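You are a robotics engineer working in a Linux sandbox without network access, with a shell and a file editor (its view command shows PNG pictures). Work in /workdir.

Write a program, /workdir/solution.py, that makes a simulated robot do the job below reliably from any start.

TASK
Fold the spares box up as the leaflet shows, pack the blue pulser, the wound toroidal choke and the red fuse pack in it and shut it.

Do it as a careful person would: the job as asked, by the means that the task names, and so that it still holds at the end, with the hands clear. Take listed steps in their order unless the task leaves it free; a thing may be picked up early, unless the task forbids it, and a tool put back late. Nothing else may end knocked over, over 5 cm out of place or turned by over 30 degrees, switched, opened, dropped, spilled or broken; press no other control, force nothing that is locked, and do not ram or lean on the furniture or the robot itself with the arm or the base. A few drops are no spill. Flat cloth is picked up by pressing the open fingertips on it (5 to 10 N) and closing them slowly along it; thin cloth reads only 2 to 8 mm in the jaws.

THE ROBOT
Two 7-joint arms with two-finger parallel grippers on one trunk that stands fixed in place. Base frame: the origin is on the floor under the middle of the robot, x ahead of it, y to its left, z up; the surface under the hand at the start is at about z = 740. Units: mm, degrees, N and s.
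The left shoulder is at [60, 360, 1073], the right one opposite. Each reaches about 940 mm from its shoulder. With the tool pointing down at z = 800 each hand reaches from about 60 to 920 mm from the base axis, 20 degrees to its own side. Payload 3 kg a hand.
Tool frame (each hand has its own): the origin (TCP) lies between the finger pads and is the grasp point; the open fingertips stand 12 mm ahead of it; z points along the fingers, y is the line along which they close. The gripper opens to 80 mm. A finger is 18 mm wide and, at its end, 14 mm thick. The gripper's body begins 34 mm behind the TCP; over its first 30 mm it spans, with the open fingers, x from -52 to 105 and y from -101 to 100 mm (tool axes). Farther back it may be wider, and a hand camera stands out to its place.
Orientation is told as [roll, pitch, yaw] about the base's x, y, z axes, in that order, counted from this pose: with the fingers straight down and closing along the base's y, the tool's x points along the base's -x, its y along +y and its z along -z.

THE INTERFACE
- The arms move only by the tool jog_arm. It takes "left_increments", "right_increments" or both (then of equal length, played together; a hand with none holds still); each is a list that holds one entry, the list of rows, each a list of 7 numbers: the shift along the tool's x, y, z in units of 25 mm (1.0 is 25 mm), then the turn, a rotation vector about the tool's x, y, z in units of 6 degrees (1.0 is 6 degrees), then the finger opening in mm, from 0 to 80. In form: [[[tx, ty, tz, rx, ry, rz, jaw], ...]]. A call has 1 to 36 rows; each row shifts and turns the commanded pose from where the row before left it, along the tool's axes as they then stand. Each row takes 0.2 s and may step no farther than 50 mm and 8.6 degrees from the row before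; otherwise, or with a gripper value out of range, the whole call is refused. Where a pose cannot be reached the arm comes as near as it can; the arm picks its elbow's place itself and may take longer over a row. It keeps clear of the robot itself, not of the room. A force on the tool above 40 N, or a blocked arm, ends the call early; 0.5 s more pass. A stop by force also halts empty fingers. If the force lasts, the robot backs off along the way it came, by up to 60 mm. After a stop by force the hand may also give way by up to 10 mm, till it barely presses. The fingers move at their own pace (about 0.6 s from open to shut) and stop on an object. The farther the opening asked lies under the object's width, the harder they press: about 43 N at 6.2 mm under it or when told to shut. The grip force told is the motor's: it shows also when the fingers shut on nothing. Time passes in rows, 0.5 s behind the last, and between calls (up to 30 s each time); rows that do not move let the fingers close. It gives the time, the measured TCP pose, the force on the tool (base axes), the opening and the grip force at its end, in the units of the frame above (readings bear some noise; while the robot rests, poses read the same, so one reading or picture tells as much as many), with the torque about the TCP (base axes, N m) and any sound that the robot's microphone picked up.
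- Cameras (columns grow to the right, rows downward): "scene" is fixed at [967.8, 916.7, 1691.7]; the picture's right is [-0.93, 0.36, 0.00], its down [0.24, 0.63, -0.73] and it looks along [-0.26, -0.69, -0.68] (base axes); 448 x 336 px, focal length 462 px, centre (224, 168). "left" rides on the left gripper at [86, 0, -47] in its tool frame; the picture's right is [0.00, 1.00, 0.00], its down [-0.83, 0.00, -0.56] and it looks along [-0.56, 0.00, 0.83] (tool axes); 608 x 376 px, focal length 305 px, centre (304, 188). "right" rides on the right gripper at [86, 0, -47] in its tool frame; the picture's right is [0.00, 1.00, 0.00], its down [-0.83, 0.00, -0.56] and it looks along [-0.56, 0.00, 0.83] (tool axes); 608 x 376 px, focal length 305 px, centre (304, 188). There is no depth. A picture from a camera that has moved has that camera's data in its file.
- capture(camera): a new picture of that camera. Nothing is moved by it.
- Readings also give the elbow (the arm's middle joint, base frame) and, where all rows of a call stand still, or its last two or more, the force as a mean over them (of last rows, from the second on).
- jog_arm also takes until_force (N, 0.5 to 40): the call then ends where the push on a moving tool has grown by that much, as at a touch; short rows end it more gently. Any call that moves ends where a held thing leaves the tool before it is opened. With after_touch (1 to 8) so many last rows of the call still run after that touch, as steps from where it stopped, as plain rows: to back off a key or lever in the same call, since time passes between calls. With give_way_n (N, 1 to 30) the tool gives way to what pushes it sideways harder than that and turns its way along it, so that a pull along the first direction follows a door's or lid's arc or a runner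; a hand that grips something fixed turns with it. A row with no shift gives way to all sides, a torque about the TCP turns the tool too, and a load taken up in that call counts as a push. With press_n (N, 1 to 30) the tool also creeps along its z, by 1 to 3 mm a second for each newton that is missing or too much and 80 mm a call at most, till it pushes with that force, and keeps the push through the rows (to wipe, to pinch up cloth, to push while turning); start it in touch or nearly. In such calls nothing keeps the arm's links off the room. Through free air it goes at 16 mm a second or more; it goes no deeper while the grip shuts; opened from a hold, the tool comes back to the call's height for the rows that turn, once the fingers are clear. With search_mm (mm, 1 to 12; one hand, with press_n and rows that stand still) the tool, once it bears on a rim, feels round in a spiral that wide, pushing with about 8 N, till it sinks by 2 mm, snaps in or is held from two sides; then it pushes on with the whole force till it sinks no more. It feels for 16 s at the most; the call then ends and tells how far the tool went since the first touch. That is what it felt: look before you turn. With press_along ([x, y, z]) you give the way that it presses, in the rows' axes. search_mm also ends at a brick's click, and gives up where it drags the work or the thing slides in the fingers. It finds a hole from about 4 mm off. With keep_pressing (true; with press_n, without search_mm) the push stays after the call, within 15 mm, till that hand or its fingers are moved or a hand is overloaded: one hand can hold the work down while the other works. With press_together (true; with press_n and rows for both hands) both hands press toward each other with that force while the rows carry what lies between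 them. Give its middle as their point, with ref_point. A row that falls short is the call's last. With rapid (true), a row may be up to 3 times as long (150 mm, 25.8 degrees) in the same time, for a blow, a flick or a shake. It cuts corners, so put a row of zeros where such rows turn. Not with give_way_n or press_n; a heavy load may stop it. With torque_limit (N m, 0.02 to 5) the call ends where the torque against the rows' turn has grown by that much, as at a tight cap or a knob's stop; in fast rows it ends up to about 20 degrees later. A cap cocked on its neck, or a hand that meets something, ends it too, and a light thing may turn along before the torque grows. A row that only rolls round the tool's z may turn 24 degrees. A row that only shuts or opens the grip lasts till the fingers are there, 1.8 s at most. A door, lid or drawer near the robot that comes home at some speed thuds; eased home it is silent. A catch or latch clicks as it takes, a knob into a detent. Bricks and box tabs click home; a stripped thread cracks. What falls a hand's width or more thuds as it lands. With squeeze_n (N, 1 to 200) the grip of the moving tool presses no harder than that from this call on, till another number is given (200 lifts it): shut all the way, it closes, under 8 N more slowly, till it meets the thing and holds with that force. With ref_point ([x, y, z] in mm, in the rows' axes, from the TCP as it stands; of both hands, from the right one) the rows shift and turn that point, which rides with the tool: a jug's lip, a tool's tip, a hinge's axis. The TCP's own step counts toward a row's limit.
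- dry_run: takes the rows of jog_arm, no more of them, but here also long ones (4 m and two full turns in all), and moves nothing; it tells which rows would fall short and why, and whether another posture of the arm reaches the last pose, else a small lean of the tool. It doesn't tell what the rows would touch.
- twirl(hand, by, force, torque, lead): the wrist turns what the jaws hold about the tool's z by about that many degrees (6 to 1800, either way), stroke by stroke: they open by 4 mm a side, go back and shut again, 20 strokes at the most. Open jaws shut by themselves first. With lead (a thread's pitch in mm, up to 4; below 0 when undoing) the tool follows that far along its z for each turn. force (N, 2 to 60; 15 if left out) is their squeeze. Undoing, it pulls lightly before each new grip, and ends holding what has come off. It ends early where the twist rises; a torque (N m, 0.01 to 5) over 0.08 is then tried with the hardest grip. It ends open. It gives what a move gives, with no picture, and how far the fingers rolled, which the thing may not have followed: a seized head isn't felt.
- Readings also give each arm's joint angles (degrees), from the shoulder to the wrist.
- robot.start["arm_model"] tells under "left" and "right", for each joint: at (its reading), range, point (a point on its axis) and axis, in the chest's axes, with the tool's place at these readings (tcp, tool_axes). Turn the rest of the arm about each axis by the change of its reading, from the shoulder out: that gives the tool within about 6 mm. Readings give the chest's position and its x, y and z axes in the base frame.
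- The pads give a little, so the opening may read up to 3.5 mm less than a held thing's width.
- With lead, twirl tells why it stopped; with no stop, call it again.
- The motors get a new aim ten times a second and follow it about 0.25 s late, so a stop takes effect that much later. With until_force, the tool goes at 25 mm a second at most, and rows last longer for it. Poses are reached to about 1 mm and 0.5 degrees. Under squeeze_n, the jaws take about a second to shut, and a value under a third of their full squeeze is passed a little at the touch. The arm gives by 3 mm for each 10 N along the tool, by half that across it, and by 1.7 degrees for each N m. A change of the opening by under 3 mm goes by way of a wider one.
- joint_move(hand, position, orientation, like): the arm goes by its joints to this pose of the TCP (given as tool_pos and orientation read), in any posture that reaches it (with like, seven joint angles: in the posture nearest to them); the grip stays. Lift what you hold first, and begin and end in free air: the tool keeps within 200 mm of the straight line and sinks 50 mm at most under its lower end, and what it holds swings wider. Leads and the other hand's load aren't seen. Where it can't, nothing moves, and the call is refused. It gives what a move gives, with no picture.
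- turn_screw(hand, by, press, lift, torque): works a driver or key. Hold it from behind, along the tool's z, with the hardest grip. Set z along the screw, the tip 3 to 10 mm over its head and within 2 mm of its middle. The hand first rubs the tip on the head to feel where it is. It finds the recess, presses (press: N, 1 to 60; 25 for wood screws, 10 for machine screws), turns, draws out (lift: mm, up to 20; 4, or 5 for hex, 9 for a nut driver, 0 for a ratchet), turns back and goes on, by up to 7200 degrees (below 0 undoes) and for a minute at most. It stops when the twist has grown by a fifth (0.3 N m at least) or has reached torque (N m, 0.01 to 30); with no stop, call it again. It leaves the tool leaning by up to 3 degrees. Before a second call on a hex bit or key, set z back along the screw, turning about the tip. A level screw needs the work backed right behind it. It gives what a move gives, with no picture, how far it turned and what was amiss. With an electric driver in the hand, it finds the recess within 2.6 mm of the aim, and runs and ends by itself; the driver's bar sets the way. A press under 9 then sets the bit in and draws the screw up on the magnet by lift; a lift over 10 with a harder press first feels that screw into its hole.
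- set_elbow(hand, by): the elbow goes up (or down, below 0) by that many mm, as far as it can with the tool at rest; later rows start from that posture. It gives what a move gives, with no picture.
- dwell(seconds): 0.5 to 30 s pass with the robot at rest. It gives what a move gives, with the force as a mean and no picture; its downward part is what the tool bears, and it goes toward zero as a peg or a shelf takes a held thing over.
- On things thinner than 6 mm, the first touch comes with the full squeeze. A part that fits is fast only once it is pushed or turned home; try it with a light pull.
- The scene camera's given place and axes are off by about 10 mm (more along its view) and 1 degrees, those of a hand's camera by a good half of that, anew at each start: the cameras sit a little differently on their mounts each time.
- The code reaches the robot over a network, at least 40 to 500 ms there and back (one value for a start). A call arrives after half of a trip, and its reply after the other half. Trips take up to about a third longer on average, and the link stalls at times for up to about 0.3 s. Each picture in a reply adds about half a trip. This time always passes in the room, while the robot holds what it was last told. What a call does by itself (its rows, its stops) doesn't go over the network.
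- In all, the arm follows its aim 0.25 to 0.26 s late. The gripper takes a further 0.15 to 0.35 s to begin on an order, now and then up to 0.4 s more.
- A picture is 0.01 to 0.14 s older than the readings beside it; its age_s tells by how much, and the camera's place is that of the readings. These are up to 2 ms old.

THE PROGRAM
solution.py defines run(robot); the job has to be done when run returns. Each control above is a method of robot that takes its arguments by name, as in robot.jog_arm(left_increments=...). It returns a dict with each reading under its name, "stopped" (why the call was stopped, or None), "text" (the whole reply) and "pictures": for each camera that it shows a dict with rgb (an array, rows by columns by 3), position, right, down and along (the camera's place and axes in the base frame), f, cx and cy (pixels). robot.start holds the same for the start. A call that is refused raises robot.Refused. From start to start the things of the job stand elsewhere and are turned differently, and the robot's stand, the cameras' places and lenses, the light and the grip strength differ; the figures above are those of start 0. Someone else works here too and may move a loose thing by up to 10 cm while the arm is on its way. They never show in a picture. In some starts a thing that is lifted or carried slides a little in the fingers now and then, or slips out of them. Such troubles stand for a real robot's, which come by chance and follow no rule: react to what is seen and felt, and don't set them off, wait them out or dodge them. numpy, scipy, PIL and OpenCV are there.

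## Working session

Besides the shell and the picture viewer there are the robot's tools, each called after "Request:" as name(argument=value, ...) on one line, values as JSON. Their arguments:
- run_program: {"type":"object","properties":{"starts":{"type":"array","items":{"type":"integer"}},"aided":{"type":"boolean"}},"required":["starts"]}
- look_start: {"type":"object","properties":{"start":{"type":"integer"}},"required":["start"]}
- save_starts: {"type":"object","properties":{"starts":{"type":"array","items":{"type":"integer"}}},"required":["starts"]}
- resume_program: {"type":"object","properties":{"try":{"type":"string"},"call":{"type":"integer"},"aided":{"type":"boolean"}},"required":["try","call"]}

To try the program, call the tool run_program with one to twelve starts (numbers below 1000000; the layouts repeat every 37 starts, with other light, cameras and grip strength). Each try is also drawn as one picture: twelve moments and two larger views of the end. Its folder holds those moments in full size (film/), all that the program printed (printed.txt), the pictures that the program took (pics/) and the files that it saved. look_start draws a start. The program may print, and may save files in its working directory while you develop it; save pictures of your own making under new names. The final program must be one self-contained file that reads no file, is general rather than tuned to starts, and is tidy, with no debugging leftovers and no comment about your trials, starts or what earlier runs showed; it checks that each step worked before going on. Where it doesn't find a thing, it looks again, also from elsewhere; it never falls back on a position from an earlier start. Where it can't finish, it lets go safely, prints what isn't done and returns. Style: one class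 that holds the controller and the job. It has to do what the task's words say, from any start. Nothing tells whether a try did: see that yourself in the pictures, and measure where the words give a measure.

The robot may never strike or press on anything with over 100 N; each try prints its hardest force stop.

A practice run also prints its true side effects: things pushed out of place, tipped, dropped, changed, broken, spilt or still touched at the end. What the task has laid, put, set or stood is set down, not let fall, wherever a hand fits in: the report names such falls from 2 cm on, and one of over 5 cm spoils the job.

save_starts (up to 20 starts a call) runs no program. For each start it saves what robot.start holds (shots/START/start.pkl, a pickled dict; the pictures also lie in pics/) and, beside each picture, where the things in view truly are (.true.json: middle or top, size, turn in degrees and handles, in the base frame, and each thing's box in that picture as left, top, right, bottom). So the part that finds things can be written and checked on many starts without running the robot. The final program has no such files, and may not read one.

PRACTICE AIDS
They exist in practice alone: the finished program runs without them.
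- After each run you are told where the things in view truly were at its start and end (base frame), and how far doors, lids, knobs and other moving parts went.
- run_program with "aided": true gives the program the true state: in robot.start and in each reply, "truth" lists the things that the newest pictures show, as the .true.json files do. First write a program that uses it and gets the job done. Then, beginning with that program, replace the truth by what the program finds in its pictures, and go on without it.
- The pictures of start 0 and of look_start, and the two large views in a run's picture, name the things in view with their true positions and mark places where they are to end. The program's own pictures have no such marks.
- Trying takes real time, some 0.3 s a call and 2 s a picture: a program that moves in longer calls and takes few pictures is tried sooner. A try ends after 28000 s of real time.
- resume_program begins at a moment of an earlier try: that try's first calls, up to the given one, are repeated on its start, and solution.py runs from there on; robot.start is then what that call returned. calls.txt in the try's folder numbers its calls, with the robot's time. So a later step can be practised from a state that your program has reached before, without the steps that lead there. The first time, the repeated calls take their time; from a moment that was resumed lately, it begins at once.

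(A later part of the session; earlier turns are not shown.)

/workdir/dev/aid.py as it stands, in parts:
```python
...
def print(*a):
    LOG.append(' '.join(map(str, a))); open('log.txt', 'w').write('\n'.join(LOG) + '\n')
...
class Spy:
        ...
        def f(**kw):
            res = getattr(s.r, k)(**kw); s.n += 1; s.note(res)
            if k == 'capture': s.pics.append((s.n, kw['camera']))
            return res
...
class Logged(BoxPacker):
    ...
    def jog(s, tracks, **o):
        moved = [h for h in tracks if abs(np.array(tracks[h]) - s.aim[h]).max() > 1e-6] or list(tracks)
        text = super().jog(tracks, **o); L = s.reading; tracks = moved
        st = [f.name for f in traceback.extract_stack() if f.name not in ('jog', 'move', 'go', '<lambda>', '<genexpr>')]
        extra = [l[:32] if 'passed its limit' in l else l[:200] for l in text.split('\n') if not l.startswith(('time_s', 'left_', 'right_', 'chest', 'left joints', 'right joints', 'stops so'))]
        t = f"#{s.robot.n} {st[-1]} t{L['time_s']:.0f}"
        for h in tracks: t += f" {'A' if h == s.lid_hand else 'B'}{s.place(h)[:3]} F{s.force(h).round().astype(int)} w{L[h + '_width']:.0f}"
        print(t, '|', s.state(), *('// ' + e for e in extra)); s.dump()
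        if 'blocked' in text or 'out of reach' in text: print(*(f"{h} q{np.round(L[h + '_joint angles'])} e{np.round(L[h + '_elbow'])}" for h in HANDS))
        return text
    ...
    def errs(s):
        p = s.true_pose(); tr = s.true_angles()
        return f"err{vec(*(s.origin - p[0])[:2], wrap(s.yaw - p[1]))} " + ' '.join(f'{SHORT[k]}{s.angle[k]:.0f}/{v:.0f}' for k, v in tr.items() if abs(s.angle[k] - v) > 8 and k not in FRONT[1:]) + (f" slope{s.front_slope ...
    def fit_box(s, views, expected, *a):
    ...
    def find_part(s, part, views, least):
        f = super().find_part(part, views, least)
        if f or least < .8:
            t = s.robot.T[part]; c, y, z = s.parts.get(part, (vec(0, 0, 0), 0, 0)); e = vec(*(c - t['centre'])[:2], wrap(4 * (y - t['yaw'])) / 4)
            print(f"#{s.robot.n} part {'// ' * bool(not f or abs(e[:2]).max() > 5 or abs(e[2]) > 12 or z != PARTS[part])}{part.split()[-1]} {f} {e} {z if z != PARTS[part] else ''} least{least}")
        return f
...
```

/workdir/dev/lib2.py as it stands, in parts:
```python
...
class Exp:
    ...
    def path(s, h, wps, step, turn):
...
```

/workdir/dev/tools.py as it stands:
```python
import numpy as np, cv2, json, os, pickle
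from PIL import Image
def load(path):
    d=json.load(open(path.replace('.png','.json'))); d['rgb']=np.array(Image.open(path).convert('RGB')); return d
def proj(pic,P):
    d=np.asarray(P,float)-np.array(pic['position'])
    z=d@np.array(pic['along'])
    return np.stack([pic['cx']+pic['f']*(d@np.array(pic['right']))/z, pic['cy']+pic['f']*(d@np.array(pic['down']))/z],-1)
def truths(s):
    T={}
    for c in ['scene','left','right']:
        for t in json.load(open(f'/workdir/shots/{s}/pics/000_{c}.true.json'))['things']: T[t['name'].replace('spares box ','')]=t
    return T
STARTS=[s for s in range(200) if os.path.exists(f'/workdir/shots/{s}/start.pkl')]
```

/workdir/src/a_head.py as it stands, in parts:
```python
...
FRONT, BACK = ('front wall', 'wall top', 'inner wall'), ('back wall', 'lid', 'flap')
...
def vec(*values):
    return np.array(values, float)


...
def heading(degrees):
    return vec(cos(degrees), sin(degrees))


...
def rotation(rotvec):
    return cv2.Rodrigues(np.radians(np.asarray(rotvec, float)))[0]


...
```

Request:
run_program(starts=[32,25,13,18], aided=true)

```text
start 32: the program ran to its end; ended at 529 s after 214 calls; force stops 6, the hardest at 40 N; side effects: kit fuses on the floor; picture: runs/078_start32/film.png
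truly, at the start (base frame, mm): spares box middle [547.0, 3.0, 741.0], turned -16.0 degrees; blue pulser middle [688.0, -129.0, 750.0], turned -130.0 degrees; spares box inside top [547.0, 4.0, 743.0], turned -16.0 degrees; wound toroidal choke middle [794.0, 117.0, 750.0], turned -22.0 degrees; red fuse pack middle [556.0, -258.0, 750.0], turned 1.0 degrees; spares box lid middle [603.0, 196.0, 741.0], turned to -0.0 degrees (shut 90.0, open 0.0); spares box left lid wing middle [512.0, 226.0, 741.0], turned to 0.0 degrees (shut 90.0, open 0.0); spares box back wall middle [576.0, 102.0, 741.0], turned to -0.0 degrees (shut 90.0, open 0.0); spares box left back ear middle [474.0, 131.0, 741.0], turned to 0.0 degrees (shut 90.0, open 0.0); spares box lid flap middle [629.0, 286.0, 741.0], turned to 0.0 degrees (shut 90.0, open 0.0); spares box right lid wing middle [696.0, 172.0, 741.0], turned to 0.0 degrees (shut 90.0, open 0.0); spares box right back ear middle [677.0, 72.0, 741.0], turned to 0.0 degrees (shut 90.0, open 0.0); leaflet middle [855.0, -192.0, 873.0], turned -135.0 degrees; spares box right front ear middle [619.0, -128.0, 741.0], turned to -0.0 degrees (shut 90.0, open 0.0); spares box inner wall middle [503.0, -149.0, 741.0], turned to 0.0 degrees (shut 90.0, open 0.0); spares box left side middle [445.0, 32.0, 741.0], turned to 0.0 degrees (shut 90.0, open 0.0)
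truly, at the end (base frame, mm): spares box middle [525.0, -241.0, 741.0], turned 6.0 degrees; blue pulser middle [689.0, -130.0, 750.0], turned -131.0 degrees; spares box inside top [525.0, -240.0, 743.0], turned 6.0 degrees; wound toroidal choke middle [681.0, -44.0, 750.0], turned -20.0 degrees; spares box lid flap middle [498.0, 27.0, 823.0], turned to 56.0 degrees (shut 90.0, open 0.0); spares box left lid wing middle [432.0, -58.0, 799.0], turned to 98.5 degrees (shut 90.0, open 0.0); spares box lid middle [505.0, -48.0, 781.0], turned to -1.2 degrees (shut 90.0, open 0.0); spares box right lid wing middle [580.0, -43.0, 799.0], turned to 98.2 degrees (shut 90.0, open 0.0); spares box right side middle [606.0, -233.0, 766.0], turned to 89.8 degrees (shut 90.0, open 0.0); spares box wall top middle [533.0, -317.0, 790.0], turned to 77.2 degrees (shut 90.0, open 0.0); spares box right back ear middle [571.0, -158.0, 766.0], turned to 85.1 degrees (shut 90.0, open 0.0); spares box inner wall middle [532.0, -313.0, 767.0], turned to 101.7 degrees (shut 90.0, open 0.0); spares box left back ear middle [463.0, -169.0, 766.0], turned to 85.5 degrees (shut 90.0, open 0.0); spares box back wall middle [515.0, -140.0, 750.0], turned to 19.5 degrees (shut 90.0, open 0.0); spares box left side middle [444.0, -250.0, 766.0], turned to 89.2 degrees (shut 90.0, open 0.0); leaflet middle [855.0, -192.0, 873.0], turned -135.0 degrees
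truly, parts that move: spares box lid turns from 90 (shut) to 0 (open) degrees: -0 at the start, -2.1 to 10.1 on the way, -1.2 at the end; spares box left lid wing turns from 90 (shut) to 0 (open) degrees: 0 at the start, 0 to 172 on the way, 98.5 at the end; spares box back wall turns from 90 (shut) to 0 (open) degrees: -0 at the start, -1 to 66 on the way, 19.5 at the end; spares box left back ear turns from 90 (shut) to 0 (open) degrees: 0 at the start, -54 to 89.2 on the way, 85.5 at the end; spares box lid flap turns from 90 (shut) to 0 (open) degrees: 0 at the start, 0 to 89.9 on the way, 56 at the end; spares box right lid wing turns from 90 (shut) to 0 (open) degrees: 0 at the start, 0 to 171.5 on the way, 98.2 at the end; spares box right back ear turns from 90 (shut) to 0 (open) degrees: 0 at the start, -59.9 to 89 on the way, 85.1 at the end; spares box right front ear turns from 90 (shut) to 0 (open) degrees: -0 at the start, -55.8 to 90 on the way, 89.6 at the end

start 25: the program ran to its end; ended at 502 s after 164 calls; force stops 2, the hardest at 40 N; side effects: none; picture: runs/078_start25/film.png
truly, at the start (base frame, mm): spares box middle [541.0, -37.0, 741.0], turned -80.0 degrees; blue pulser middle [769.0, -202.0, 750.0], turned -125.0 degrees; spares box inside top [542.0, -37.0, 743.0], turned -80.0 degrees; wound toroidal choke middle [679.0, -194.0, 750.0], turned -137.0 degrees; red fuse pack middle [263.0, -281.0, 750.0], turned -46.0 degrees; leaflet middle [531.0, -386.0, 873.0], turned 176.0 degrees; spares box right front ear middle [455.0, -159.0, 741.0], turned to -0.0 degrees (shut 90.0, open 0.0); spares box left front ear middle [420.0, 50.0, 741.0], turned to -0.0 degrees (shut 90.0, open 0.0); spares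 box left side middle [523.0, 67.0, 741.0], turned to 0.0 degrees (shut 90.0, open 0.0); spares box front wall middle [439.0, -54.0, 741.0], turned to -0.0 degrees (shut 90.0, open 0.0); spares box wall top middle [412.0, -59.0, 741.0], turned to -0.0 degrees (shut 90.0, open 0.0); spares box inner wall middle [385.0, -63.0, 741.0], turned to 0.0 degrees (shut 90.0, open 0.0); spares box right side middle [558.0, -141.0, 741.0], turned to 0.0 degrees (shut 90.0, open 0.0); spares box left back ear middle [624.0, 84.0, 741.0], turned to 0.0 degrees (shut 90.0, open 0.0); spares box back wall middle [642.0, -20.0, 741.0], turned to -0.0 degrees (shut 90.0, open 0.0); spares box right back ear middle [659.0, -124.0, 741.0], turned to 0.0 degrees (shut 90.0, open 0.0)
truly, at the end (base frame, mm): spares box middle [432.0, -62.0, 742.0], turned -79.0 degrees; blue pulser middle [769.0, -202.0, 750.0], turned -125.0 degrees; spares box inside top [434.0, -61.0, 743.0], turned -79.0 degrees; wound toroidal choke middle [733.0, -265.0, 750.0], turned -133.0 degrees; red fuse pack middle [263.0, -281.0, 750.0], turned -46.0 degrees; spares box wall top middle [357.0, -76.0, 790.0], turned to 82.6 degrees (shut 90.0, open 0.0); spares box right side middle [447.0, -142.0, 766.0], turned to 90.1 degrees (shut 90.0, open 0.0); spares box left lid wing middle [619.0, 50.0, 760.0], turned to 98.9 degrees (shut 90.0, open 0.0); spares box inner wall middle [361.0, -75.0, 767.0], turned to 96.5 degrees (shut 90.0, open 0.0); spares box lid flap middle [711.0, -8.0, 759.0], turned to 63.7 degrees (shut 90.0, open 0.0); spares box lid middle [630.0, -24.0, 741.0], turned to 0.0 degrees (shut 90.0, open 0.0); spares box right lid wing middle [647.0, -96.0, 760.0], turned to 98.9 degrees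 (shut 90.0, open 0.0); spares box right back ear middle [520.0, -100.0, 765.0], turned to 83.4 degrees (shut 90.0, open 0.0); spares box left back ear middle [499.0, 7.0, 766.0], turned to 83.8 degrees (shut 90.0, open 0.0); spares box back wall middle [533.0, -42.0, 742.0], turned to -0.0 degrees (shut 90.0, open 0.0); spares box left side middle [417.0, 18.0, 766.0], turned to 89.9 degrees (shut 90.0, open 0.0)
truly, parts that move: spares box right front ear turns from 90 (shut) to 0 (open) degrees: -0 at the start, -65.4 to 90 on the way, 89.6 at the end; spares box left front ear turns from 90 (shut) to 0 (open) degrees: -0 at the start, -58.2 to 90.1 on the way, 89.6 at the end; spares box left side turns from 90 (shut) to 0 (open) degrees: 0 at the start, 0 to 154.8 on the way, 89.9 at the end; spares box front wall turns from 90 (shut) to 0 (open) degrees: -0 at the start, -0.2 to 90.7 on the way, 89.4 at the end; spares box wall top turns from 90 (shut) to 0 (open) degrees: -0 at the start, -0 to 89 on the way, 82.6 at the end; spares box inner wall turns from 90 (shut) to 0 (open) degrees: 0 at the start, 0 to 128.6 on the way, 96.5 at the end; spares box right side turns from 90 (shut) to 0 (open) degrees: 0 at the start, 0 to 157 on the way, 90.1 at the end; spares box left back ear turns from 90 (shut) to 0 (open) degrees: 0 at the start, -58.2 to 87 on the way, 83.8 at the end

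start 13: the program ran to its end; ended at 677 s after 306 calls; force stops 5, the hardest at 44 N; side effects: none; picture: runs/078_start13/film.png
truly, at the start (base frame, mm): spares box middle [489.0, 21.0, 741.0], turned -77.0 degrees; blue pulser middle [872.0, -201.0, 750.0], turned -12.0 degrees; spares box inside top [491.0, 21.0, 743.0], turned -77.0 degrees; wound toroidal choke middle [572.0, -197.0, 750.0], turned -163.0 degrees; red fuse pack middle [324.0, -141.0, 750.0], turned 79.0 degrees; leaflet middle [586.0, -344.0, 873.0], turned -180.0 degrees; spares box left back ear middle [566.0, 146.0, 741.0], turned to 0.0 degrees (shut 90.0, open 0.0); spares box back wall middle [590.0, 43.0, 741.0], turned to -0.0 degrees (shut 90.0, open 0.0); spares box left lid wing middle [668.0, 158.0, 741.0], turned to 0.0 degrees (shut 90.0, open 0.0); spares box left side middle [466.0, 124.0, 741.0], turned to 0.0 degrees (shut 90.0, open 0.0); spares box lid middle [686.0, 65.0, 741.0], turned to -0.0 degrees (shut 90.0, open 0.0); spares box right back ear middle [612.0, -60.0, 741.0], turned to 0.0 degrees (shut 90.0, open 0.0); spares box right lid wing middle [709.0, -28.0, 741.0], turned to 0.0 degrees (shut 90.0, open 0.0); spares box lid flap middle [777.0, 85.0, 741.0], turned to 0.0 degrees (shut 90.0, open 0.0); spares box left front ear middle [364.0, 101.0, 741.0], turned to -0.0 degrees (shut 90.0, open 0.0); spares box right side middle [512.0, -82.0, 741.0], turned to 0.0 degrees (shut 90.0, open 0.0)
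truly, at the end (base frame, mm): spares box middle [459.0, 4.0, 741.0], turned -74.0 degrees; blue pulser middle [429.0, -23.0, 753.0], turned -168.0 degrees; spares box inside top [460.0, 5.0, 743.0], turned -74.0 degrees; wound toroidal choke middle [480.0, -19.0, 753.0], turned 85.0 degrees; red fuse pack middle [458.0, 36.0, 753.0], turned -76.0 degrees; spares box lid flap middle [531.0, 25.0, 913.0], turned to 51.8 degrees (shut 90.0, open 0.0); spares box wall top middle [386.0, -16.0, 790.0], turned to 79.3 degrees (shut 90.0, open 0.0); spares box inner wall middle [389.0, -15.0, 767.0], turned to 99.7 degrees (shut 90.0, open 0.0); spares box left lid wing middle [525.0, 100.0, 832.0], turned to 98.6 degrees (shut 90.0, open 0.0); spares box front wall middle [382.0, -17.0, 766.0], turned to 89.5 degrees (shut 90.0, open 0.0); spares box left front ear middle [371.0, 35.0, 766.0], turned to 89.9 degrees (shut 90.0, open 0.0); spares box lid middle [563.0, 33.0, 833.0], turned to 79.4 degrees (shut 90.0, open 0.0); spares box left side middle [436.0, 83.0, 766.0], turned to 88.5 degrees (shut 90.0, open 0.0); spares box right lid wing middle [565.0, -43.0, 832.0], turned to 98.7 degrees (shut 90.0, open 0.0); spares box right side middle [481.0, -75.0, 766.0], turned to 88.5 degrees (shut 90.0, open 0.0); spares box left back ear middle [510.0, 77.0, 766.0], turned to 103.4 degrees (shut 90.0, open 0.0)
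truly, parts that move: spares box left back ear turns from 90 (shut) to 0 (open) degrees: 0 at the start, -60.9 to 172 on the way, 103.4 at the end; spares box back wall turns from 90 (shut) to 0 (open) degrees: -0 at the start, -1.1 to 90.5 on the way, 21.6 at the end; spares box left lid wing turns from 90 (shut) to 0 (open) degrees: 0 at the start, 0 to 171.5 on the way, 98.6 at the end; spares box left side turns from 90 (shut) to 0 (open) degrees: 0 at the start, 0 to 155.6 on the way, 88.5 at the end; spares box lid turns from 90 (shut) to 0 (open) degrees: -0 at the start, -0.7 to 128.2 on the way, 79.4 at the end; spares box right back ear turns from 90 (shut) to 0 (open) degrees: 0 at the start, -67.8 to 140.7 on the way, 140.7 at the end; spares box right lid wing turns from 90 (shut) to 0 (open) degrees: 0 at the start, 0 to 171.6 on the way, 98.7 at the end; spares box lid flap turns from 90 (shut) to 0 (open) degrees: 0 at the start, 0 to 89.6 on the way, 51.8 at the end

start 18: the program ran to its end; ended at 637 s after 259 calls; force stops 1, the hardest at 40 N; side effects: none; picture: runs/078_start18/film.png
truly, at the start (base frame, mm): spares box middle [608.0, 199.0, 741.0], turned -48.0 degrees; blue pulser middle [750.0, 54.0, 750.0], turned -2.0 degrees; spares box inside top [610.0, 201.0, 743.0], turned -48.0 degrees; wound toroidal choke middle [654.0, -23.0, 750.0], turned 31.0 degrees; red fuse pack middle [758.0, -168.0, 750.0], turned -35.0 degrees; spares box left side middle [538.0, 278.0, 741.0], turned to 0.0 degrees (shut 90.0, open 0.0); spares box left back ear middle [615.0, 347.0, 741.0], turned to 0.0 degrees (shut 90.0, open 0.0); spares box left front ear middle [460.0, 209.0, 741.0], turned to -0.0 degrees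 (shut 90.0, open 0.0); spares box back wall middle [685.0, 268.0, 741.0], turned to -0.0 degrees (shut 90.0, open 0.0); spares box front wall middle [531.0, 131.0, 741.0], turned to -0.0 degrees (shut 90.0, open 0.0); spares box wall top middle [511.0, 113.0, 741.0], turned to -0.0 degrees (shut 90.0, open 0.0); spares box left lid wing middle [698.0, 406.0, 741.0], turned to 0.0 degrees (shut 90.0, open 0.0); spares box inner wall middle [490.0, 95.0, 741.0], turned to 0.0 degrees (shut 90.0, open 0.0); spares box right side middle [678.0, 120.0, 741.0], turned to 0.0 degrees (shut 90.0, open 0.0); spares box lid middle [759.0, 333.0, 741.0], turned to 0.0 degrees (shut 90.0, open 0.0); spares box right front ear middle [600.0, 51.0, 741.0], turned to -0.0 degrees (shut 90.0, open 0.0)
truly, at the end (base frame, mm): spares box middle [530.0, 110.0, 741.0], turned -49.0 degrees; blue pulser middle [520.0, 73.0, 753.0], turned 39.0 degrees; spares box inside top [532.0, 111.0, 743.0], turned -49.0 degrees; wound toroidal choke middle [562.0, 97.0, 753.0], turned -62.0 degrees; red fuse pack middle [510.0, 141.0, 753.0], turned -130.0 degrees; spares box lid flap middle [605.0, 176.0, 920.0], turned to 42.4 degrees (shut 90.0, open 0.0); spares box wall top middle [473.0, 59.0, 790.0], turned to 74.6 degrees (shut 90.0, open 0.0); spares box left lid wing middle [557.0, 232.0, 835.0], turned to 99.0 degrees (shut 90.0, open 0.0); spares box lid middle [620.0, 188.0, 833.0], turned to 72.7 degrees (shut 90.0, open 0.0); spares box inner wall middle [476.0, 62.0, 768.0], turned to 104.3 degrees (shut 90.0, open 0.0); spares box right lid wing middle [655.0, 121.0, 835.0], turned to 98.8 degrees (shut 90.0, open 0.0); spares box front wall middle [471.0, 57.0, 766.0], turned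 to 89.6 degrees (shut 90.0, open 0.0); spares box left front ear middle [439.0, 99.0, 766.0], turned to 89.6 degrees (shut 90.0, open 0.0); spares box right front ear middle [508.0, 20.0, 766.0], turned to 89.6 degrees (shut 90.0, open 0.0); spares box left side middle [476.0, 171.0, 766.0], turned to 89.5 degrees (shut 90.0, open 0.0); spares box right side middle [584.0, 48.0, 766.0], turned to 89.7 degrees (shut 90.0, open 0.0)
truly, parts that move: spares box left side turns from 90 (shut) to 0 (open) degrees: 0 at the start, 0 to 142.5 on the way, 89.5 at the end; spares box left back ear turns from 90 (shut) to 0 (open) degrees: 0 at the start, -25.9 to 145.7 on the way, 136.4 at the end; spares box left front ear turns from 90 (shut) to 0 (open) degrees: -0 at the start, -25.9 to 90.1 on the way, 89.6 at the end; spares box back wall turns from 90 (shut) to 0 (open) degrees: -0 at the start, -0.5 to 90.5 on the way, 45.1 at the end; spares box front wall turns from 90 (shut) to 0 (open) degrees: -0 at the start, -0.1 to 90.7 on the way, 89.6 at the end; spares box wall top turns from 90 (shut) to 0 (open) degrees: -0 at the start, -0 to 81.2 on the way, 74.6 at the end; spares box left lid wing turns from 90 (shut) to 0 (open) degrees: 0 at the start, -0.1 to 172 on the way, 99 at the end; spares box inner wall turns from 90 (shut) to 0 (open) degrees: 0 at the start, 0 to 130.1 on the way, 104.3 at the end
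```

```bash
cd /workdir && dev/S 078
```

```text
== 078_start13

  yaw 282 [488.2 21.1 740. ] left 1 err[-0.8 0.1 -0.7]
  #13 flipr0,LS34 #25 RS89,RF-34,RB-35 #32 LS88,LF-30,LB-30 #38 LS80,LF85 #44 RS81,RF84 
  #48 hold_and_reach t135 A[-91.6 101.2 45. ] F[-1 1 0] w32 B[34.7 -111.9 36.7] F[-1 2 0] w70 | LS=78 // stopped in row 5 (left hand): th
  #49 hold_and_reach t137 A[-89.3 103.5 44. ] F[-2 1 3] w32 B[35.4 -113.7 27. ] F[0 1 0] w70 | box=[1 -1]1t0 LB=-27 // stopped in row 6 (left hand): th
  #50 hold_and_reach t139 A[-91.5 104.5 43.3] F[-1 1 1] w32 B[33.6 -114.5 26.8] F[0 0 0] w70 | box=[2 -2]1t0 LB=-24 // stopped in row 6 (left hand): th
  folding a back ear: a hand was stopped
  #51 LS78,LB-24 #57 LS80,LB86 
  #61 hold_and_reach t164 A[92.9 98.8 42. ] F[-1 2 -1] w32 B[34.9 -112. 34.8] F[1 0 -1] w70 | box=[-1 0]-0t0 RB=-32 er=3 // stopped in row 5 (left hand): th
  #64 RB87 
  #70 bear_on t188 B[-0.1 -187.8 0.3] F[0 0 0] w13 | // stopped in row 4 (right hand): t
  #76 flipr0,WT7,IW69 #82 FW41,WT5,IW40 #97 flipr0,LS90,LB87,RB87,RS91,RF90,LF90,FW89,WT86,IW95 
  #99 fit // q0.80 err[0.1 0.1 -0.2] RF80/90
  #102 WT82,IW97 
  #104 fit // q0.79 err[-1. 0.7 -0.7] LF81/90 RF81/90
  #114 FL65 
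  #116 fit // q0.86 err[-1.8 1.7 -0.7] LF81/90 RF81/90
  #125 LW99 
  #127 fit // q0.84 err[-1. 0.9 0.2] LF81/90 RF81/90
  #136 RW99 
  #138 fit // q0.83 err[-0.6 1.1 0.2] LF81/90 RF81/90
  #144 flipr9,FL57,RB87,LID0,flipl0 
  #147 fit // q0.77 err[-1.6 1.4 -0.1] LF81/90
  #164 pick t439 B[307. 401. 29.5] F[0 0 0] w75 | // the right forearm leant on something, up to 46 N // hardest press of base, trunk or arm so far: 45 N // stopped in row 4 (right hand): the arm was blocked (forearm on something ou
  left q[-4. -28. -6. 149. -3. 59. -84.] e[-15. 364. 1389.] right q[-6. 73. 31. 57. -51. 41. -139.] e[385. -351. 1099.]
  packing the blue pulser: a hand was stopped
  #165 rise t440 B[307.6 399.4 199. ] F[1 2 -1] w75 | // hardest press of base, trunk or arm so far: 45 N
  #165 BW38,flipl9,flipr0 
  #168 fit // q0.86 err[-2.9 -0.4 -0.1] LF82/90
  #169 travel t444 B[301.1 398.7 80.9] F[-1 0 0] w75 | box=[0 3]0t0 // hardest press of base, trunk or arm so far: 45 N
  #171 travel t448 B[283.6 450.7 117.3] F[1 0 0] w75 | // hardest press of base, trunk or arm so far: 45 N
  #172 travel t449 B[285.5 452.5 78.2] F[0 1 0] w75 | // hardest press of base, trunk or arm so far: 45 N
  #173 part // pulser False [3. -3.2 7.6] least0.6
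  #174 rise t451 B[284.6 452.5 198.9] F[-1 0 0] w75 | // hardest press of base, trunk or arm so far: 45 N
  #174  
  #178 travel t453 B[284.2 448.1 79.4] F[1 0 0] w66 | er=1 // hardest press of base, trunk or arm so far: 45 N
  #179 pick t454 B[284.7 448.7 40.6] F[1 0 0] w66 | // the right forearm leant on something, up to 26 N // hardest press of base, trunk or arm so far: 45 N
  #180 pick t456 B[284.5 449.2 8. ] F[-1 0 0] w66 | // the right forearm leant on something, up to 29 N // hardest press of base, trunk or arm so far: 45 N
  #181 pick t458 B[284.7 448.9 7.6] F[1 0 0] w55 | // hardest press of base, trunk or arm so far: 45 N
  #182 travel t460 B[280.9 411.9 89.8] F[-1 0 -1] w55 | // hardest press of base, trunk or arm so far: 45 N
  #184 travel t463 B[270.2 264.8 88.4] F[0 1 0] w55 | // hardest press of base, trunk or arm so far: 45 N
  #186 travel t466 B[256.3 114.5 87.5] F[1 1 -1] w55 | // hardest press of base, trunk or arm so far: 45 N
  #188 travel t468 B[122.7 31.9 88.9] F[0 0 0] w55 | // hardest press of base, trunk or arm so far: 45 N
  #190 travel t471 B[22.1 -30.5 88.1] F[0 -1 -1] w55 | // hardest press of base, trunk or arm so far: 45 N
  #192 travel t474 B[21.1 -29.2 87.9] F[0 0 -2] w55 | // hardest press of base, trunk or arm so far: 45 N
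  #194 travel t476 B[21. -29. 87.] F[1 0 -1] w55 | // hardest press of base, trunk or arm so far: 45 N
  #196 travel t479 B[20.7 -28.2 88.1] F[1 -1 -2] w55 | // hardest press of base, trunk or arm so far: 45 N
  #198 travel t481 B[20.3 -28.3 52.2] F[1 0 -1] w55 | // hardest press of base, trunk or arm so far: 45 N
  #200 travel t483 B[20.9 -27.7 35.1] F[0 -1 0] w55 | // hardest press of base, trunk or arm so far: 45 N
  #202 transfer t486 B[19.5 -28.8 7.7] F[1 2 4] w55 | box=[0 2]0t0 // hardest press of base, trunk or arm so far: 45 N
  #203 transfer t489 B[19.4 -27.6 74.7] F[0 0 0] w65 | // hardest press of base, trunk or arm so far: 45 N
  #204 part // pulser True [5.3 2.5 -0.3] least0.6
  #205 rise t491 B[21.1 -27.2 199.4] F[1 0 0] w65 | flipr=9 // hardest press of base, trunk or arm so far: 45 N
  #205 flipr9 
  #208 fit // q0.83 err[-1.8 0.2 -0.1] LF81/90 RF79/90
  #209 travel t496 B[52.3 -8.4 257.7] F[0 0 0] w62 | box=[1 2]0t0 er=-1 // hardest press of base, trunk or arm so far: 45 N
  #210 travel t497 B[115.8 32.8 259.1] F[0 1 0] w62 | // hardest press of base, trunk or arm so far: 45 N
  #211 travel t499 B[176.2 70.8 258.9] F[0 0 2] w62 | // hardest press of base, trunk or arm so far: 45 N
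  #212 travel t500 B[221.5 100.8 223.5] F[0 0 -1] w62 | flipr=0 // hardest press of base, trunk or arm so far: 45 N
  #213 travel t502 B[222.2 102. 79.3] F[0 -1 1] w62 | // hardest press of base, trunk or arm so far: 45 N
  #215 travel t504 B[226.7 102.7 79.4] F[0 0 0] w62 | // hardest press of base, trunk or arm so far: 45 N
  #216 pick t505 B[224.8 102.7 36.6] F[0 0 1] w62 | // hardest press of base, trunk or arm so far: 45 N
  #217 pick t507 B[226.6 102.9 5.1] F[0 0 0] w62 | // hardest press of base, trunk or arm so far: 45 N
  #218 pick t509 B[226.9 102.6 5.6] F[1 0 1] w41 | // hardest press of base, trunk or arm so far: 45 N
  #219 travel t511 B[215.8 99.6 78.4] F[0 0 0] w41 | // hardest press of base, trunk or arm so far: 45 N
  #220 travel t512 B[181. 89. 77.] F[1 0 1] w41 | // hardest press of base, trunk or arm so far: 45 N
  #221 travel t514 B[145.7 77.5 76.8] F[0 0 1] w41 | // hardest press of base, trunk or arm so far: 45 N
  #222 travel t515 B[60.1 49. 77.3] F[0 0 -1] w41 | er=1 // hardest press of base, trunk or arm so far: 45 N
  #223 travel t517 B[28.1 39.3 59.4] F[0 0 0] w41 | // hardest press of base, trunk or arm so far: 45 N
  #224 travel t518 B[27.3 39.4 24.8] F[1 0 0] w41 | // hardest press of base, trunk or arm so far: 45 N
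  #225 transfer t520 B[27.4 41.2 8.8] F[0 1 3] w41 | // hardest press of base, trunk or arm so far: 45 N
  #226 transfer t523 B[28.8 39.1 75.4] F[0 0 0] w50 | box=[2 2]0t0 // hardest press of base, trunk or arm so far: 45 N
  #228 rise t524 B[28.3 39.3 198.9] F[0 0 0] w50 | // hardest press of base, trunk or arm so far: 45 N
  #228 flipr0 
  #231 fit // q0.87 err[-2.2 0.1 -0.2] LF81/90 RF79/90
  #232 travel t528 B[45. 2.1 259.6] F[1 -1 -1] w50 | box=[1 2]0t0 flipr=9 // hardest press of base, trunk or arm so far: 45 N
  #233 travel t530 B[84.7 -73.3 258.3] F[1 0 0] w50 | // hardest press of base, trunk or arm so far: 45 N
  #234 travel t532 B[114.4 -129. 222.8] F[0 0 -1] w50 | // hardest press of base, trunk or arm so far: 45 N
  #235 travel t533 B[114.3 -126.6 82.7] F[0 -1 -1] w50 | // hardest press of base, trunk or arm so far: 45 N
  #237 travel t535 B[114.3 -126.7 80.9] F[-1 -1 1] w50 | // hardest press of base, trunk or arm so far: 45 N
  #238 pick t536 B[113.8 -126.8 37.2] F[0 -1 1] w50 | flipr=0 // hardest press of base, trunk or arm so far: 45 N
  #239 pick t538 B[113.8 -126.6 2.7] F[-1 1 0] w50 | // hardest press of base, trunk or arm so far: 45 N
  #240 pick t540 B[113.8 -126.6 2.8] F[-1 0 0] w30 | // hardest press of base, trunk or arm so far: 45 N
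  #241 travel t542 B[88.7 -103.2 67.2] F[0 0 0] w30 | // hardest press of base, trunk or arm so far: 45 N
  #242 travel t543 B[-10.6 -11.3 69.4] F[1 -1 0] w30 | // hardest press of base, trunk or arm so far: 45 N
  #243 travel t545 B[-36.8 11.6 68.2] F[1 0 0] w30 | // hardest press of base, trunk or arm so far: 45 N
  #244 travel t546 B[-37.3 11.5 67.7] F[-1 -1 0] w30 | er=-1 // hardest press of base, trunk or arm so far: 45 N
  #245 travel t548 B[-37. 11.5 66.9] F[0 1 -1] w30 | // hardest press of base, trunk or arm so far: 45 N
  #246 travel t550 B[-37.1 11.5 67.6] F[0 0 0] w30 | // hardest press of base, trunk or arm so far: 45 N
  #247 travel t551 B[-37. 11. 67.4] F[0 0 0] w30 | er=-3 // hardest press of base, trunk or arm so far: 45 N
  #248 travel t553 B[-36.1 12.9 32.5] F[-1 1 0] w30 | // hardest press of base, trunk or arm so far: 45 N
  #249 travel t554 B[-36.6 12.3 15.2] F[0 1 0] w30 | // hardest press of base, trunk or arm so far: 45 N
  #250 transfer t556 B[-36.4 11.1 5.9] F[0 1 1] w30 | // hardest press of base, trunk or arm so far: 45 N
  #251 transfer t558 B[-37.4 10.7 74.2] F[0 0 0] w40 | // hardest press of base, trunk or arm so far: 45 N
  #253 rise t560 B[-38.3 10.4 199.3] F[0 -1 0] w40 | // hardest press of base, trunk or arm so far: 45 N
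  #253 flipr0 
  #256 fit // q0.85 err[-2.3 1.8 -0.3] LF81/90 RF80/90
  #257 station t568 A[-21.2 251.9 199.8] F[-1 0 0] w40 B[22.4 -108.8 198.5] F[0 0 0] w50 | box=[2 2]0t0 el=2 flipl=0 er=2 flipr=9 // hardest press of base, trunk or arm so far: 45 N
  #258 shut_lid t572 A[-21.7 253.5 92.4] F[0 0 1] w40 B[19.3 -90.3 25. ] F[0 1 1] w50 | er=-8 // hardest press of base, trunk or arm so far: 45 N
  #259 shut_lid t575 A[-18.4 89.9 174.5] F[0 1 0] w40 | LB=89 BW=86 LID=6 // hardest press of base, trunk or arm so far: 45 N
  #260 shut_lid t578 A[-19.4 16.6 134.6] F[1 1 1] w40 | box=[2 -1]0t0 BW=90 LID=38 // hardest press of base, trunk or arm so far: 45 N
  #261 shut_lid t580 B[21. -145.1 70.7] F[-1 0 0] w30 | box=[1 -2]0t0 RB=90 // hardest press of base, trunk or arm so far: 45 N
  #262 shut_lid t582 A[-19.9 -13.2 90.3] F[0 0 0] w40 | box=[0 -3]0t0 LID=66 // hardest press of base, trunk or arm so far: 45 N
  #263 shut_lid t584 B[21.7 -83.2 60.3] F[2 -4 -3] w30 | FL=74 // hardest press of base, trunk or arm so far: 45 N
  #264 shut_lid t585 B[21.6 -76.1 58.7] F[0 -6 -6] w30 | FL=85 // hardest press of base, trunk or arm so far: 45 N
  #265 shut_lid t588 A[-17.8 -9.9 85.2] F[-4 13 33] w40 B[24.1 -83.1 53.5] F[5 -15 -18] w30 | box=[3 -1]1t0 BW=85 LID=74 FL=72 // hardest press of base, trunk or arm so far: 45 N
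  #266 shut_lid t589 B[22.4 -139.3 61.1] F[0 -1 0] w30 | box=[1 -2]1t0 BW=90 LID=79 FL=42 // hardest press of base, trunk or arm so far: 45 N
  #267 shut_lid t593 A[-19. -21.5 57.9] F[0 0 9] w40 | LID=88 FL=17 // hardest press of base, trunk or arm so far: 45 N
  #268 shut_lid t594 A[-19. -22.5 76. ] F[-1 0 1] w40 | LID=78 FL=38 // hardest press of base, trunk or arm so far: 45 N
  #269 rise t596 A[-20. -24.4 201.6] F[0 0 0] w40 B[21.8 -137.9 200.9] F[0 -1 1] w30 | LB=87 RB=87 LID=50 er=-4 // hardest press of base, trunk or arm so far: 45 N
  #269 flipl0,flipr9,LB87,BW90,LID50,RB87,FL38 
  #272 fit // q0.61 err[-1.3 -0.5 -1. ] BW57/89 LID93/50 FL89/39
  #273 fit // q0.79 err[-1.1 0.1 -0.6] BW52/89 FL49/39
  #274 station t609 A[-20.8 101.4 203. ] F[0 0 0] w40 B[20.4 -109.5 200.3] F[0 0 -1] w50 | box=[0 1]1t0 BW=40 LID=42 FL=41 // hardest press of base, trunk or arm so far: 45 N
  #275 shut_lid t612 A[-19.6 101.9 162.5] F[0 0 1] w40 B[18.7 -89.5 26.7] F[0 -1 0] w50 | BW=34 FL=59 er=-8 // hardest press of base, trunk or arm so far: 45 N
  #276 shut_lid t615 A[-18.9 88.7 173.4] F[0 1 -1] w40 | BW=36 LID=36 FL=47 // hardest press of base, trunk or arm so far: 45 N
  #277 shut_lid t617 A[-17.8 16.2 133.3] F[0 0 0] w40 | BW=45 LID=46 // hardest press of base, trunk or arm so far: 45 N
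  #278 shut_lid t619 B[20.2 -142.4 71.5] F[1 1 0] w30 | // hardest press of base, trunk or arm so far: 45 N
  #279 shut_lid t621 A[-18.7 -14. 91.8] F[1 1 5] w40 | box=[1 1]2t0 LB=120 RB=117 LID=96 LW=102 RW=104 FL=39 // hardest press of base, trunk or arm so far: 45 N
  #280 shut_lid t624 B[20. -79.5 62.5] F[0 0 1] w30 | box=[1 1]3t0 LID=101 LW=104 RW=106 // hardest press of base, trunk or arm so far: 45 N
  #281 shut_lid t625 B[20.3 -71.4 62.3] F[0 0 0] w30 | er=-6 // hardest press of base, trunk or arm so far: 45 N
  #282 shut_lid t627 A[-17.5 -20. 73.9] F[-1 -2 10] w40 B[18.6 -76.1 60.9] F[0 0 0] w30 | box=[3 2]3t0 LB=133 RB=127 LID=114 LW=107 RW=111 FL=37 // hardest press of base, trunk or arm so far: 45 N
  #283 shut_lid t629 B[22.1 -138.9 61.9] F[0 0 0] w30 | er=-8 // hardest press of base, trunk or arm so far: 45 N
  #284 shut_lid t633 A[-15.8 -22.1 60. ] F[1 -7 18] w40 | box=[3 18]3t0 LB=149 RB=141 LID=124 LW=110 RW=116 FL=30 // hardest press of base, trunk or arm so far: 45 N
  #285 shut_lid t634 A[-17.3 -21.8 75.6] F[-1 0 1] w40 | box=[2 17]3t0 LB=142 RB=135 LID=116 FL=25 // hardest press of base, trunk or arm so far: 45 N
  #286 rise t636 A[-19.7 -20.4 200.4] F[0 1 0] w40 B[21.5 -136. 199.3] F[0 0 0] w30 | LB=87 RB=87 LID=73 LW=99 RW=99 FL=38 er=-4 // hardest press of base, trunk or arm so far: 45 N
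  #286 BW45,LID73,FL38,LB87,RB87,LW99,RW99 
  #289 fit // q0.79 err[-2.5 -0.8 0.3] BW20/45
  #290 station t644 A[-17.4 130.5 200.1] F[0 0 0] w40 B[18.9 -106.6 199.9] F[-1 1 0] w50 | box=[0 3]-0t0 BW=22 // hardest press of base, trunk or arm so far: 45 N
  #291 shut_lid t646 A[-17.9 128.6 163.8] F[0 0 0] w40 B[18.9 -90.5 27.6] F[0 1 0] w50 | er=-8 // hardest press of base, trunk or arm so far: 45 N
  #292 shut_lid t650 A[-18.9 87.6 173.6] F[-1 1 -1] w40 | LID=79 FL=40 // hardest press of base, trunk or arm so far: 45 N
  #293 shut_lid t652 A[-17.5 14.5 133.1] F[0 0 1] w40 | box=[2 2]-0t0 LB=151 LID=111 LW=111 RW=119 FL=58 // hardest press of base, trunk or arm so far: 45 N
  #294 shut_lid t654 B[19. -145.2 72.2] F[0 0 -1] w30 | RB=141 FL=56 // hardest press of base, trunk or arm so far: 45 N
  #295 shut_lid t656 A[-17.5 -14.8 89.1] F[-1 0 2] w40 | box=[3 8]-0t0 LB=170 LID=127 RW=111 FL=54 // hardest press of base, trunk or arm so far: 45 N
  #296 shut_lid t658 B[17.8 -80.8 62.8] F[0 -1 0] w30 | LW=109 RW=109 FL=52 // hardest press of base, trunk or arm so far: 45 N
  #297 shut_lid t660 B[18. -73.5 62.8] F[0 0 0] w30 | er=-6 // hardest press of base, trunk or arm so far: 45 N
  #298 shut_lid t662 A[-18. -21.3 75.3] F[-4 -4 14] w40 B[18.1 -77.4 61.8] F[0 0 0] w30 | box=[1 12]-0t0 LS=88 RS=88 LB=172 LW=116 RW=116 FL=55 // hardest press of base, trunk or arm so far: 45 N
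  #299 shut_lid t663 B[17.7 -138.8 62.7] F[0 0 0] w30 | box=[2 13]-0t0 // hardest press of base, trunk or arm so far: 45 N
  #300 shut_lid t667 A[-17.8 -23.3 53.2] F[0 -1 2] w40 | box=[1 20]-1t0 WT=79 IW=100 LW=113 RW=113 FL=83 // hardest press of base, trunk or arm so far: 45 N
  #301 shut_lid t669 A[-17.6 -23.2 75.3] F[1 0 0] w40 | box=[2 27]-0t0 LID=122 LW=104 RW=104 FL=57 // hardest press of base, trunk or arm so far: 45 N
  #302 rise t670 A[-17.7 -23.8 202. ] F[0 0 -1] w40 B[18.2 -138.3 198.7] F[0 0 0] w30 | LB=103 LID=79 LW=99 RW=99 FL=52 er=-3 // hardest press of base, trunk or arm so far: 45 N
  #302 BW22,LID79,FL52,LB103,LW99,RW99,RB141,LS88,RS88,WT79,IW100 
  #305 fit // q0.75 err[-4.4 -0.9 -0.6] LB88/103 RB89/141 LW108/99 FL39/52 slope280/268
  Not done: shutting the lid, and all that follows it.
  #306 rise t677 A[-17.9 -46.8 202. ] F[0 0 -1] w40 B[19.1 -160.6 198.9] F[0 0 0] w30 | box=[0 4]1t0 // hardest press of base, trunk or arm so far: 45 N
  #306  
== 078_start18

  yaw -49 [608.8 198.9 740. ] left 1 err[0.8 -0.1 -0.6]
  #14 LS32 #28 RS89,RF-33,RB-35 
  #33 fold_panel t91 A[-56.1 2.3 22.9] F[-3 0 5] w30 | box=[5 2]1t0 LS=142 LF=-20 LB=-20 el=4 // stopped in row 28 (left hand): the arm was blocked (hand on something outside); the commanded pose is now the measured one
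  left q[-18. 33. 27. 139. 4. -4. -49.] e[293. 399. 1297.] right q[33. 75. 20. 46. -22. 61. -83.] e[318. -163. 1080.]
  #35 LS88,LF-26,LB-26 #41 LS80,LF85 #47 RF86,RS81 #53 LB86 #60 RB88 #70 WT3,IW72 #76 FW42,IW44 #94 LS90,LB86,RB86,RS90,LF90,RF90,FW91,WT80,IW99 
  #96 fit // q0.80 err[0. -0.7 -0.1] slope280/268
  #99 WT77,IW102 
  #101 fit // q0.79 err[-0.4 -0.9 -0.1] slope283/268
  #114 FL69 
  #116 fit // q0.85 err[0.4 -0.9 -0.3] slope283/268
  #125 bear_on t338 A[-132.4 201.3 0.4] F[0 1 -1] w30 | // stopped in row 3 (left hand): th
  #131 LW99,RW2 
  #133 fit // q0.82 err[-0. 0.1 -0.6] slope283/268
  #142 RW99 
  #144 fit // q0.83 err[0.5 -0.3 -0.4] slope283/268
  #147 WT75,IW104 
  #149 fit // q0.79 err[-0.7 -1.3 -0.4] slope282/268
  #155 FL57,RB88,LID0 
  #158 fit // q0.83 err[0.3 -0.1 0.4] slope277/268
  #174 part // pulser True [5.4 1.7 0.1] least0.6
  #175 BW39,flipl9 
  #178 fit // q0.82 err[1.2 -1.2 -0.4] slope278/268
  #191  #207  
  #210 part // pulser True [0.9 -5.3 -2.5] least0.86
  #223 flipl0,FL40,LB87,BW90,LID50,RB88,flipr9 
  #226 fit // q0.82 err[1.2 -0.6 -0.6] BW44/90 LID58/50
  #239 BW45,LID72,FL40,flipr9,LB87,RB88,LW99,RW99 
  #242 fit // q0.81 err[2. 1.2 -0.1] BW20/45 LID81/72 FL57/40
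  #255 LID73,flipr9,FL43,LB136,LW99,RB138 
  #258 fit // q0.81 err[1.7 -0.1 0.2] LB82/136 RB88/138 BW16/45 LID84/73 LW107/99
  Not done: shutting the lid, and all that follows it.
  #259  
== 078_start25

  #6 part // pack True [-2.2 1.7 34. ] least0.45
  yaw 280 [540.9 -36.7 740. ] left 1 err[-0.1 0.3 -0.3]
  #9 bear_on t31 A[-142. -0.7 0.4] F[-1 1 0] w30 | // stopped in row 3 (left hand): th
  #14 flipr0,LS34 #24 RS89,RF-33,RB-33 #31 LS88,LF-29,LB-29 #37 LS80,LF86 #43 RF83,RS81 #49 LB87 #55 RB85 #68 flipr0,WT6,IW70 #74 FW40,IW43 
  #86 roll_front t256 B[16.7 -76.7 7.7] F[-2 0 1] w9 | WT=61 // stopped in row 2 (right hand): t
  #90 flipr0,LB84,RB83,LS91,RS89,LF90,RF89,FW89,WT88,IW92 #95 WT85,IW94 #106 FL64 #118 LW99 #129 RW99 #134 WT83,IW96,flipr9 #142  #151  
  #154 fit // q0.81 err[-0. -0.3 -0. ] slope277/268
  #160  
  #163 fit // q0.81 err[-0.3 0.1 0. ] slope280/268
  Not done: folding the back wall, and all that follows it.
  #164  
== 078_start32

  yaw -16 [547. 2.4 740. ] left 1 err[-0. -0.6 -0.4]
  #17 bear_on t39 A[-144.3 30.1 0.5] F[0 0 0] w30 | // stopped in row 3 (left hand): th
  #26 LS34 #43 RS88,RF-28,RB-30 #50 LS86,LF-26,LB-26 #56 LS80,LF85 #62 RS80,RF84 
  #66 hold_and_reach t166 A[-89.7 99.4 43.6] F[1 1 0] w32 B[16.1 -113.7 39.1] F[1 1 -1] w70 | box=[1 -1]0t0 LB=-23 // stopped in row 5 (left hand): th
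  #69 LB86 #75 RB85 #84 WT8,IW68 #90 FW42,IW38 #105 LB86,RB85,LS89,RS90,RF90,LF89,FW91,WT80,IW99 
  #107 fit // q0.79 err[0.8 0.3 -0. ] LF80/90 RF79/90
  #110 WT77,IW102 
  #112 fit // q0.78 err[0.6 -1.4 -0.2] RF76/90
  #121 FL65 
  #123 fit // q0.86 err[-2. 0.1 -0. ] RF76/90
  #129 bear_on t331 A[-130.1 223.7 0.3] F[-1 -1 1] w30 | // stopped in row 2 (left hand): th
  #135 bear_on t342 A[-133.5 224.1 0.8] F[0 0 0] w30 | // stopped in row 2 (left hand): th
  #136 bear_on t344 A[-130.5 224.4 0.5] F[0 -1 -1] w30 B[45.2 193.9 5.4] F[-1 0 3] w61 | box=[-1 1]0t0 // stopped in row 7 (left hand): th
  #137 bear_on t346 A[-126.1 224.8 0.3] F[0 1 0] w30 B[45.3 193.7 5.4] F[0 -2 2] w60 | // stopped in row 7 (left hand): th
  folding a wing: a hand was stopped
  #138 LW9 
  #140 fit // q0.84 err[-0.8 0.3 -0.5] RF76/90
  #149 LW99 
  #151 fit // q0.83 err[-0.4 -0.3 0.3] RF76/90
  #159 RW98 
  #161 fit // q0.83 err[-0.4 0.8 0. ] RF76/90
  #181 flipr9,flipl0 
  #183 fit // q0.75 err[1.6 0.2 0.3] LF81/90 RF78/90 FW80/90 LW107/99 slope259/269
  #186 raise_lid t461 A[-41. 125.2 203.3] F[0 1 0] w3 | RB=88 LID=10 FL=29 el=1 // left hand out of reach, : row 15 (row 15: the arm would meet the other arm; short by 3.0 mm and 0.0 degrees)
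  left q[6. 17. 32. 117. -29. 58. 34.] e[213. 300. 1356.] right q[13. 33. 10. 124. 36. 14. -85.] e[295. -294. 1290.]
  folding the back wall: a hand could not reach its place
  #189 flipr0,FL61,RB85,LID-1,BW20 
  #192 fit // q0.57 err[7.8 42. -4.4] LF81/90 RF78/90 BW3/20 LID46/-1 LW109/98 RW115/98 FL88/62
  #193 fit // q0.84 err[0.2 -0. 0.3] LF80/90 RF78/90 FW81/90 slope260/269
  #196 raise_lid t486 A[-39.2 137.3 200.7] F[-2 0 -3] w3 | box=[-1 3]-0t2 LB=88 RB=88 BW=66 LID=7 FL=30 // left hand out of reach, : row 15 (row 15: the arm would meet the other arm; short by 15.0 mm and 1.0 degrees)
  left q[13. 17. 30. 116. -24. 61. 48.] e[209. 283. 1354.] right q[3. 32. 15. 125. 32. 18. -98.] e[297. -331. 1296.]
  folding the back wall: a hand could not reach its place
  #199 BW20,FL57,LB86,RB85,LID-1 
  #202 fit // q0.62 err[0.8 42.4 -0.7] LF80/90 RF78/90 LB76/86 BW0/20 LID47/-1 FL93/57
  #203 fit // q0.86 err[-0.4 -0.2 0.1] LF80/90 RF77/90 slope258/268
  #206 raise_lid t511 A[-40.7 139.6 197.7] F[1 -1 -3] w3 | box=[0 5]1t2 LB=88 RB=88 BW=66 LID=7 FL=31 // left hand out of reach, : row 15 (row 15: the arm would meet the other arm; short by 16.0 mm and 2.0 degrees)
  left q[22. 22. 28. 108. -23. 66. 60.] e[220. 257. 1337.] right q[-10. 33. 21. 126. 18. 22. -100.] e[301. -373. 1298.]
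  folding the back wall: a hand could not reach its place
  #208 let_go t515 B[82.4 -49.1 26.6] F[0 -1 -1] w19 | box=[6 -61]7t0 LB=86 RB=85 BW=20 LID=-1 // heard: thud
  #209 BW20,FL56,LB86,RB85,LID-1 
  #212 fit // q0.60 err[-4.8 44.9 -1.7] LF80/90 RF77/90 BW0/20 LID50/-1 FL86/56
  #213 fit // q0.85 err[-0.5 -0.4 -0.3] LF80/90 RF77/90 slope258/268
  Not done: folding the back wall, and all that follows it.
  #214  
```

```bash
cd /workdir && python3 - <<'E'
t=open('dev/aid.py').read()
t=t.replace("'stops so'))]","'stops so', 'hardest press'))]").replace("> 8 and k not in FRONT[1:])","> (16 if 'front ear' in k and v > 88 else 8) and k not in FRONT[1:])").replace("for k in FRONT)) > 6 else","for k in FRONT) - 4) > 13 else").replace("> 2.5\n","> 3\n").replace("max() > 5 or","max() > 6 or")
open('dev/aid.py','w').write(t)
E
sed -i 's| // hardest press[^/]*||' runs/078*/log.txt
cat > dev/tk.py <<'E'
import sys; sys.path.insert(0,'/workdir/dev')
from vis import *
for run in sys.argv[1:]:
    d=glob.glob(f'/workdir/runs/{run}*')[0]; R=[pickle.loads(r) for r in pickle.load(open(d+'/records.pkl','rb'))]
    ns=[int(l.split()[0][1:]) for l in open(d+'/log.txt') if ' shut_lid t' in l][4:9]; print(run)
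    for r in R:
        if r['n'] in ns:
            T=r['T']; b=T['spares box']; A=rotation((0,0,b['yaw'])); o=vec(*b['centre'][:2],740); f=lambda p:((np.array(p)-o)@A)[1:]
            a=r['true']; th=a['back wall']+a['lid']; c=f(T['flap']['centre']); h=heading(th+a['flap']); st=r['state']
            print(' ',r['n'],f"th{th:.0f} FL{a['flap']:.0f} crease",c-19.9*h,'tip',c+19.9*h,'corner',f(r['meas'][st['tray_hand']][:3])+9*heading(25),'push',f(r['meas'][st['lid_hand']][:3]))
E
python3 dev/tk.py 072_start15 072_start27 078_start13 078_start18; dev/G 078_start25 136 142
```

```text
072_start15
  198 th158 FL58 crease [-57.4 104.6] tip [-89.7  81.4] corner [-131.1   75.7] push [-11.2  87.9]
  199 th157 FL84 crease [-55.3 111.4] tip [-74.7  76.6] corner [-70.5  64. ] push [-9.1 91.8]
  200 th155 FL97 crease [-54.4 113.9] tip [-66.7  76.1] corner [-62.4  63.6] push [-8.2 93.8]
  201 th168 FL108 crease [-65.3  80.8] tip [-61.   41.2] corner [-65.7  63.6] push [-15.7  73.1]
  202 th170 FL95 crease [-66.7  75.8] tip [-70.3  36.2] corner [-126.9   67.2] push [-17.3  70.5]
072_start27
  193 th158 FL49 crease [-59.  105.1] tip [-94.4  86.9] corner [-132.6   73.9] push [-14.1  88.8]
  194 th155 FL78 crease [-55.6 111.9] tip [-79.6  80.1] corner [-72.7  62.1] push [-11.7  93.2]
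  195 th154 FL97 crease [-54.2 112.9] tip [-66.8  75.1] corner [-61.2  61. ] push [-10.4  94.3]
  196 th168 FL112 crease [-65.   80.6] tip [-58.   41.4] corner [-63.3  62.5] push [-15.1  73.2]
  197 th169 FL94 crease [-65.5  76.8] tip [-69.7  37.2] corner [-123.6   65.3] push [-15.2  70.9]
078_start13
  262 th157 FL57 crease [-56.4 108. ] tip [-89.6  86. ] corner [-134.2   74.5] push [-10.3  90.3]
  263 th155 FL74 crease [-53.7 112.9] tip [-80.1  83.1] corner [-72.4  64.1] push [-8.2 93.2]
  264 th154 FL85 crease [-51.5 115. ] tip [-72.1  81. ] corner [-65.3  62.5] push [-6.7 95.3]
  265 th159 FL72 crease [-55.4 101.5] tip [-80.4  70.5] corner [-74.1  57.3] push [-8.2 85.2]
  266 th170 FL42 crease [-66.5  75.4] tip [-100.4   54.6] corner [-129.6   64.9] push [-17.3  70.6]
078_start18
  216 th157 FL58 crease [-57.3 108.3] tip [-90.   85.7] corner [-131.3   76.3] push [-12.1  90.6]
  217 th155 FL78 crease [-53.7 112.8] tip [-78.   81.2] corner [-71.2  63.2] push [-9.3 93.8]
  218 th154 FL92 crease [-53.7 114.3] tip [-69.4  77.7] corner [-63.5  62.1] push [-9.1 94.7]
  219 th159 FL76 crease [-55.3 102.4] tip [-77.8  69.6] corner [-71.7  55.1] push [-9.5 86. ]
  220 th168 FL44 crease [-64.6  79.8] tip [-98.1  58.2] corner [-127.1   66.2] push [-16.7  72.6]
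#136 fit q0.79 err[-0.5 0. -0.] 
#137 station t412 A[-39.3 282.4 128.2] F[0 -1 -1] w60 B[82.6 -49.3 130.9] F[1 0 0] w40 | box=[0 0]0t0
#138 raise_lid t416 A[-40. 275.2 13.9] F[0 -1 1] w43 B[81.6 -49.7 27.3] F[0 0 0] w2 | 
#139 raise_lid t424 A[-40.9 51.6 208.6] F[0 0 0] w0 |
#140 raise_lid t429 A[-39.9 227.2 200.9] F[0 0 0] w70 |
#141 raise_lid t431 B[81.6 -49.6 27.3] F[1 0 0] w40 | 
#142 rise t434 B[81.6 -48.3 201.1] F[1 0 1] w40 |
```

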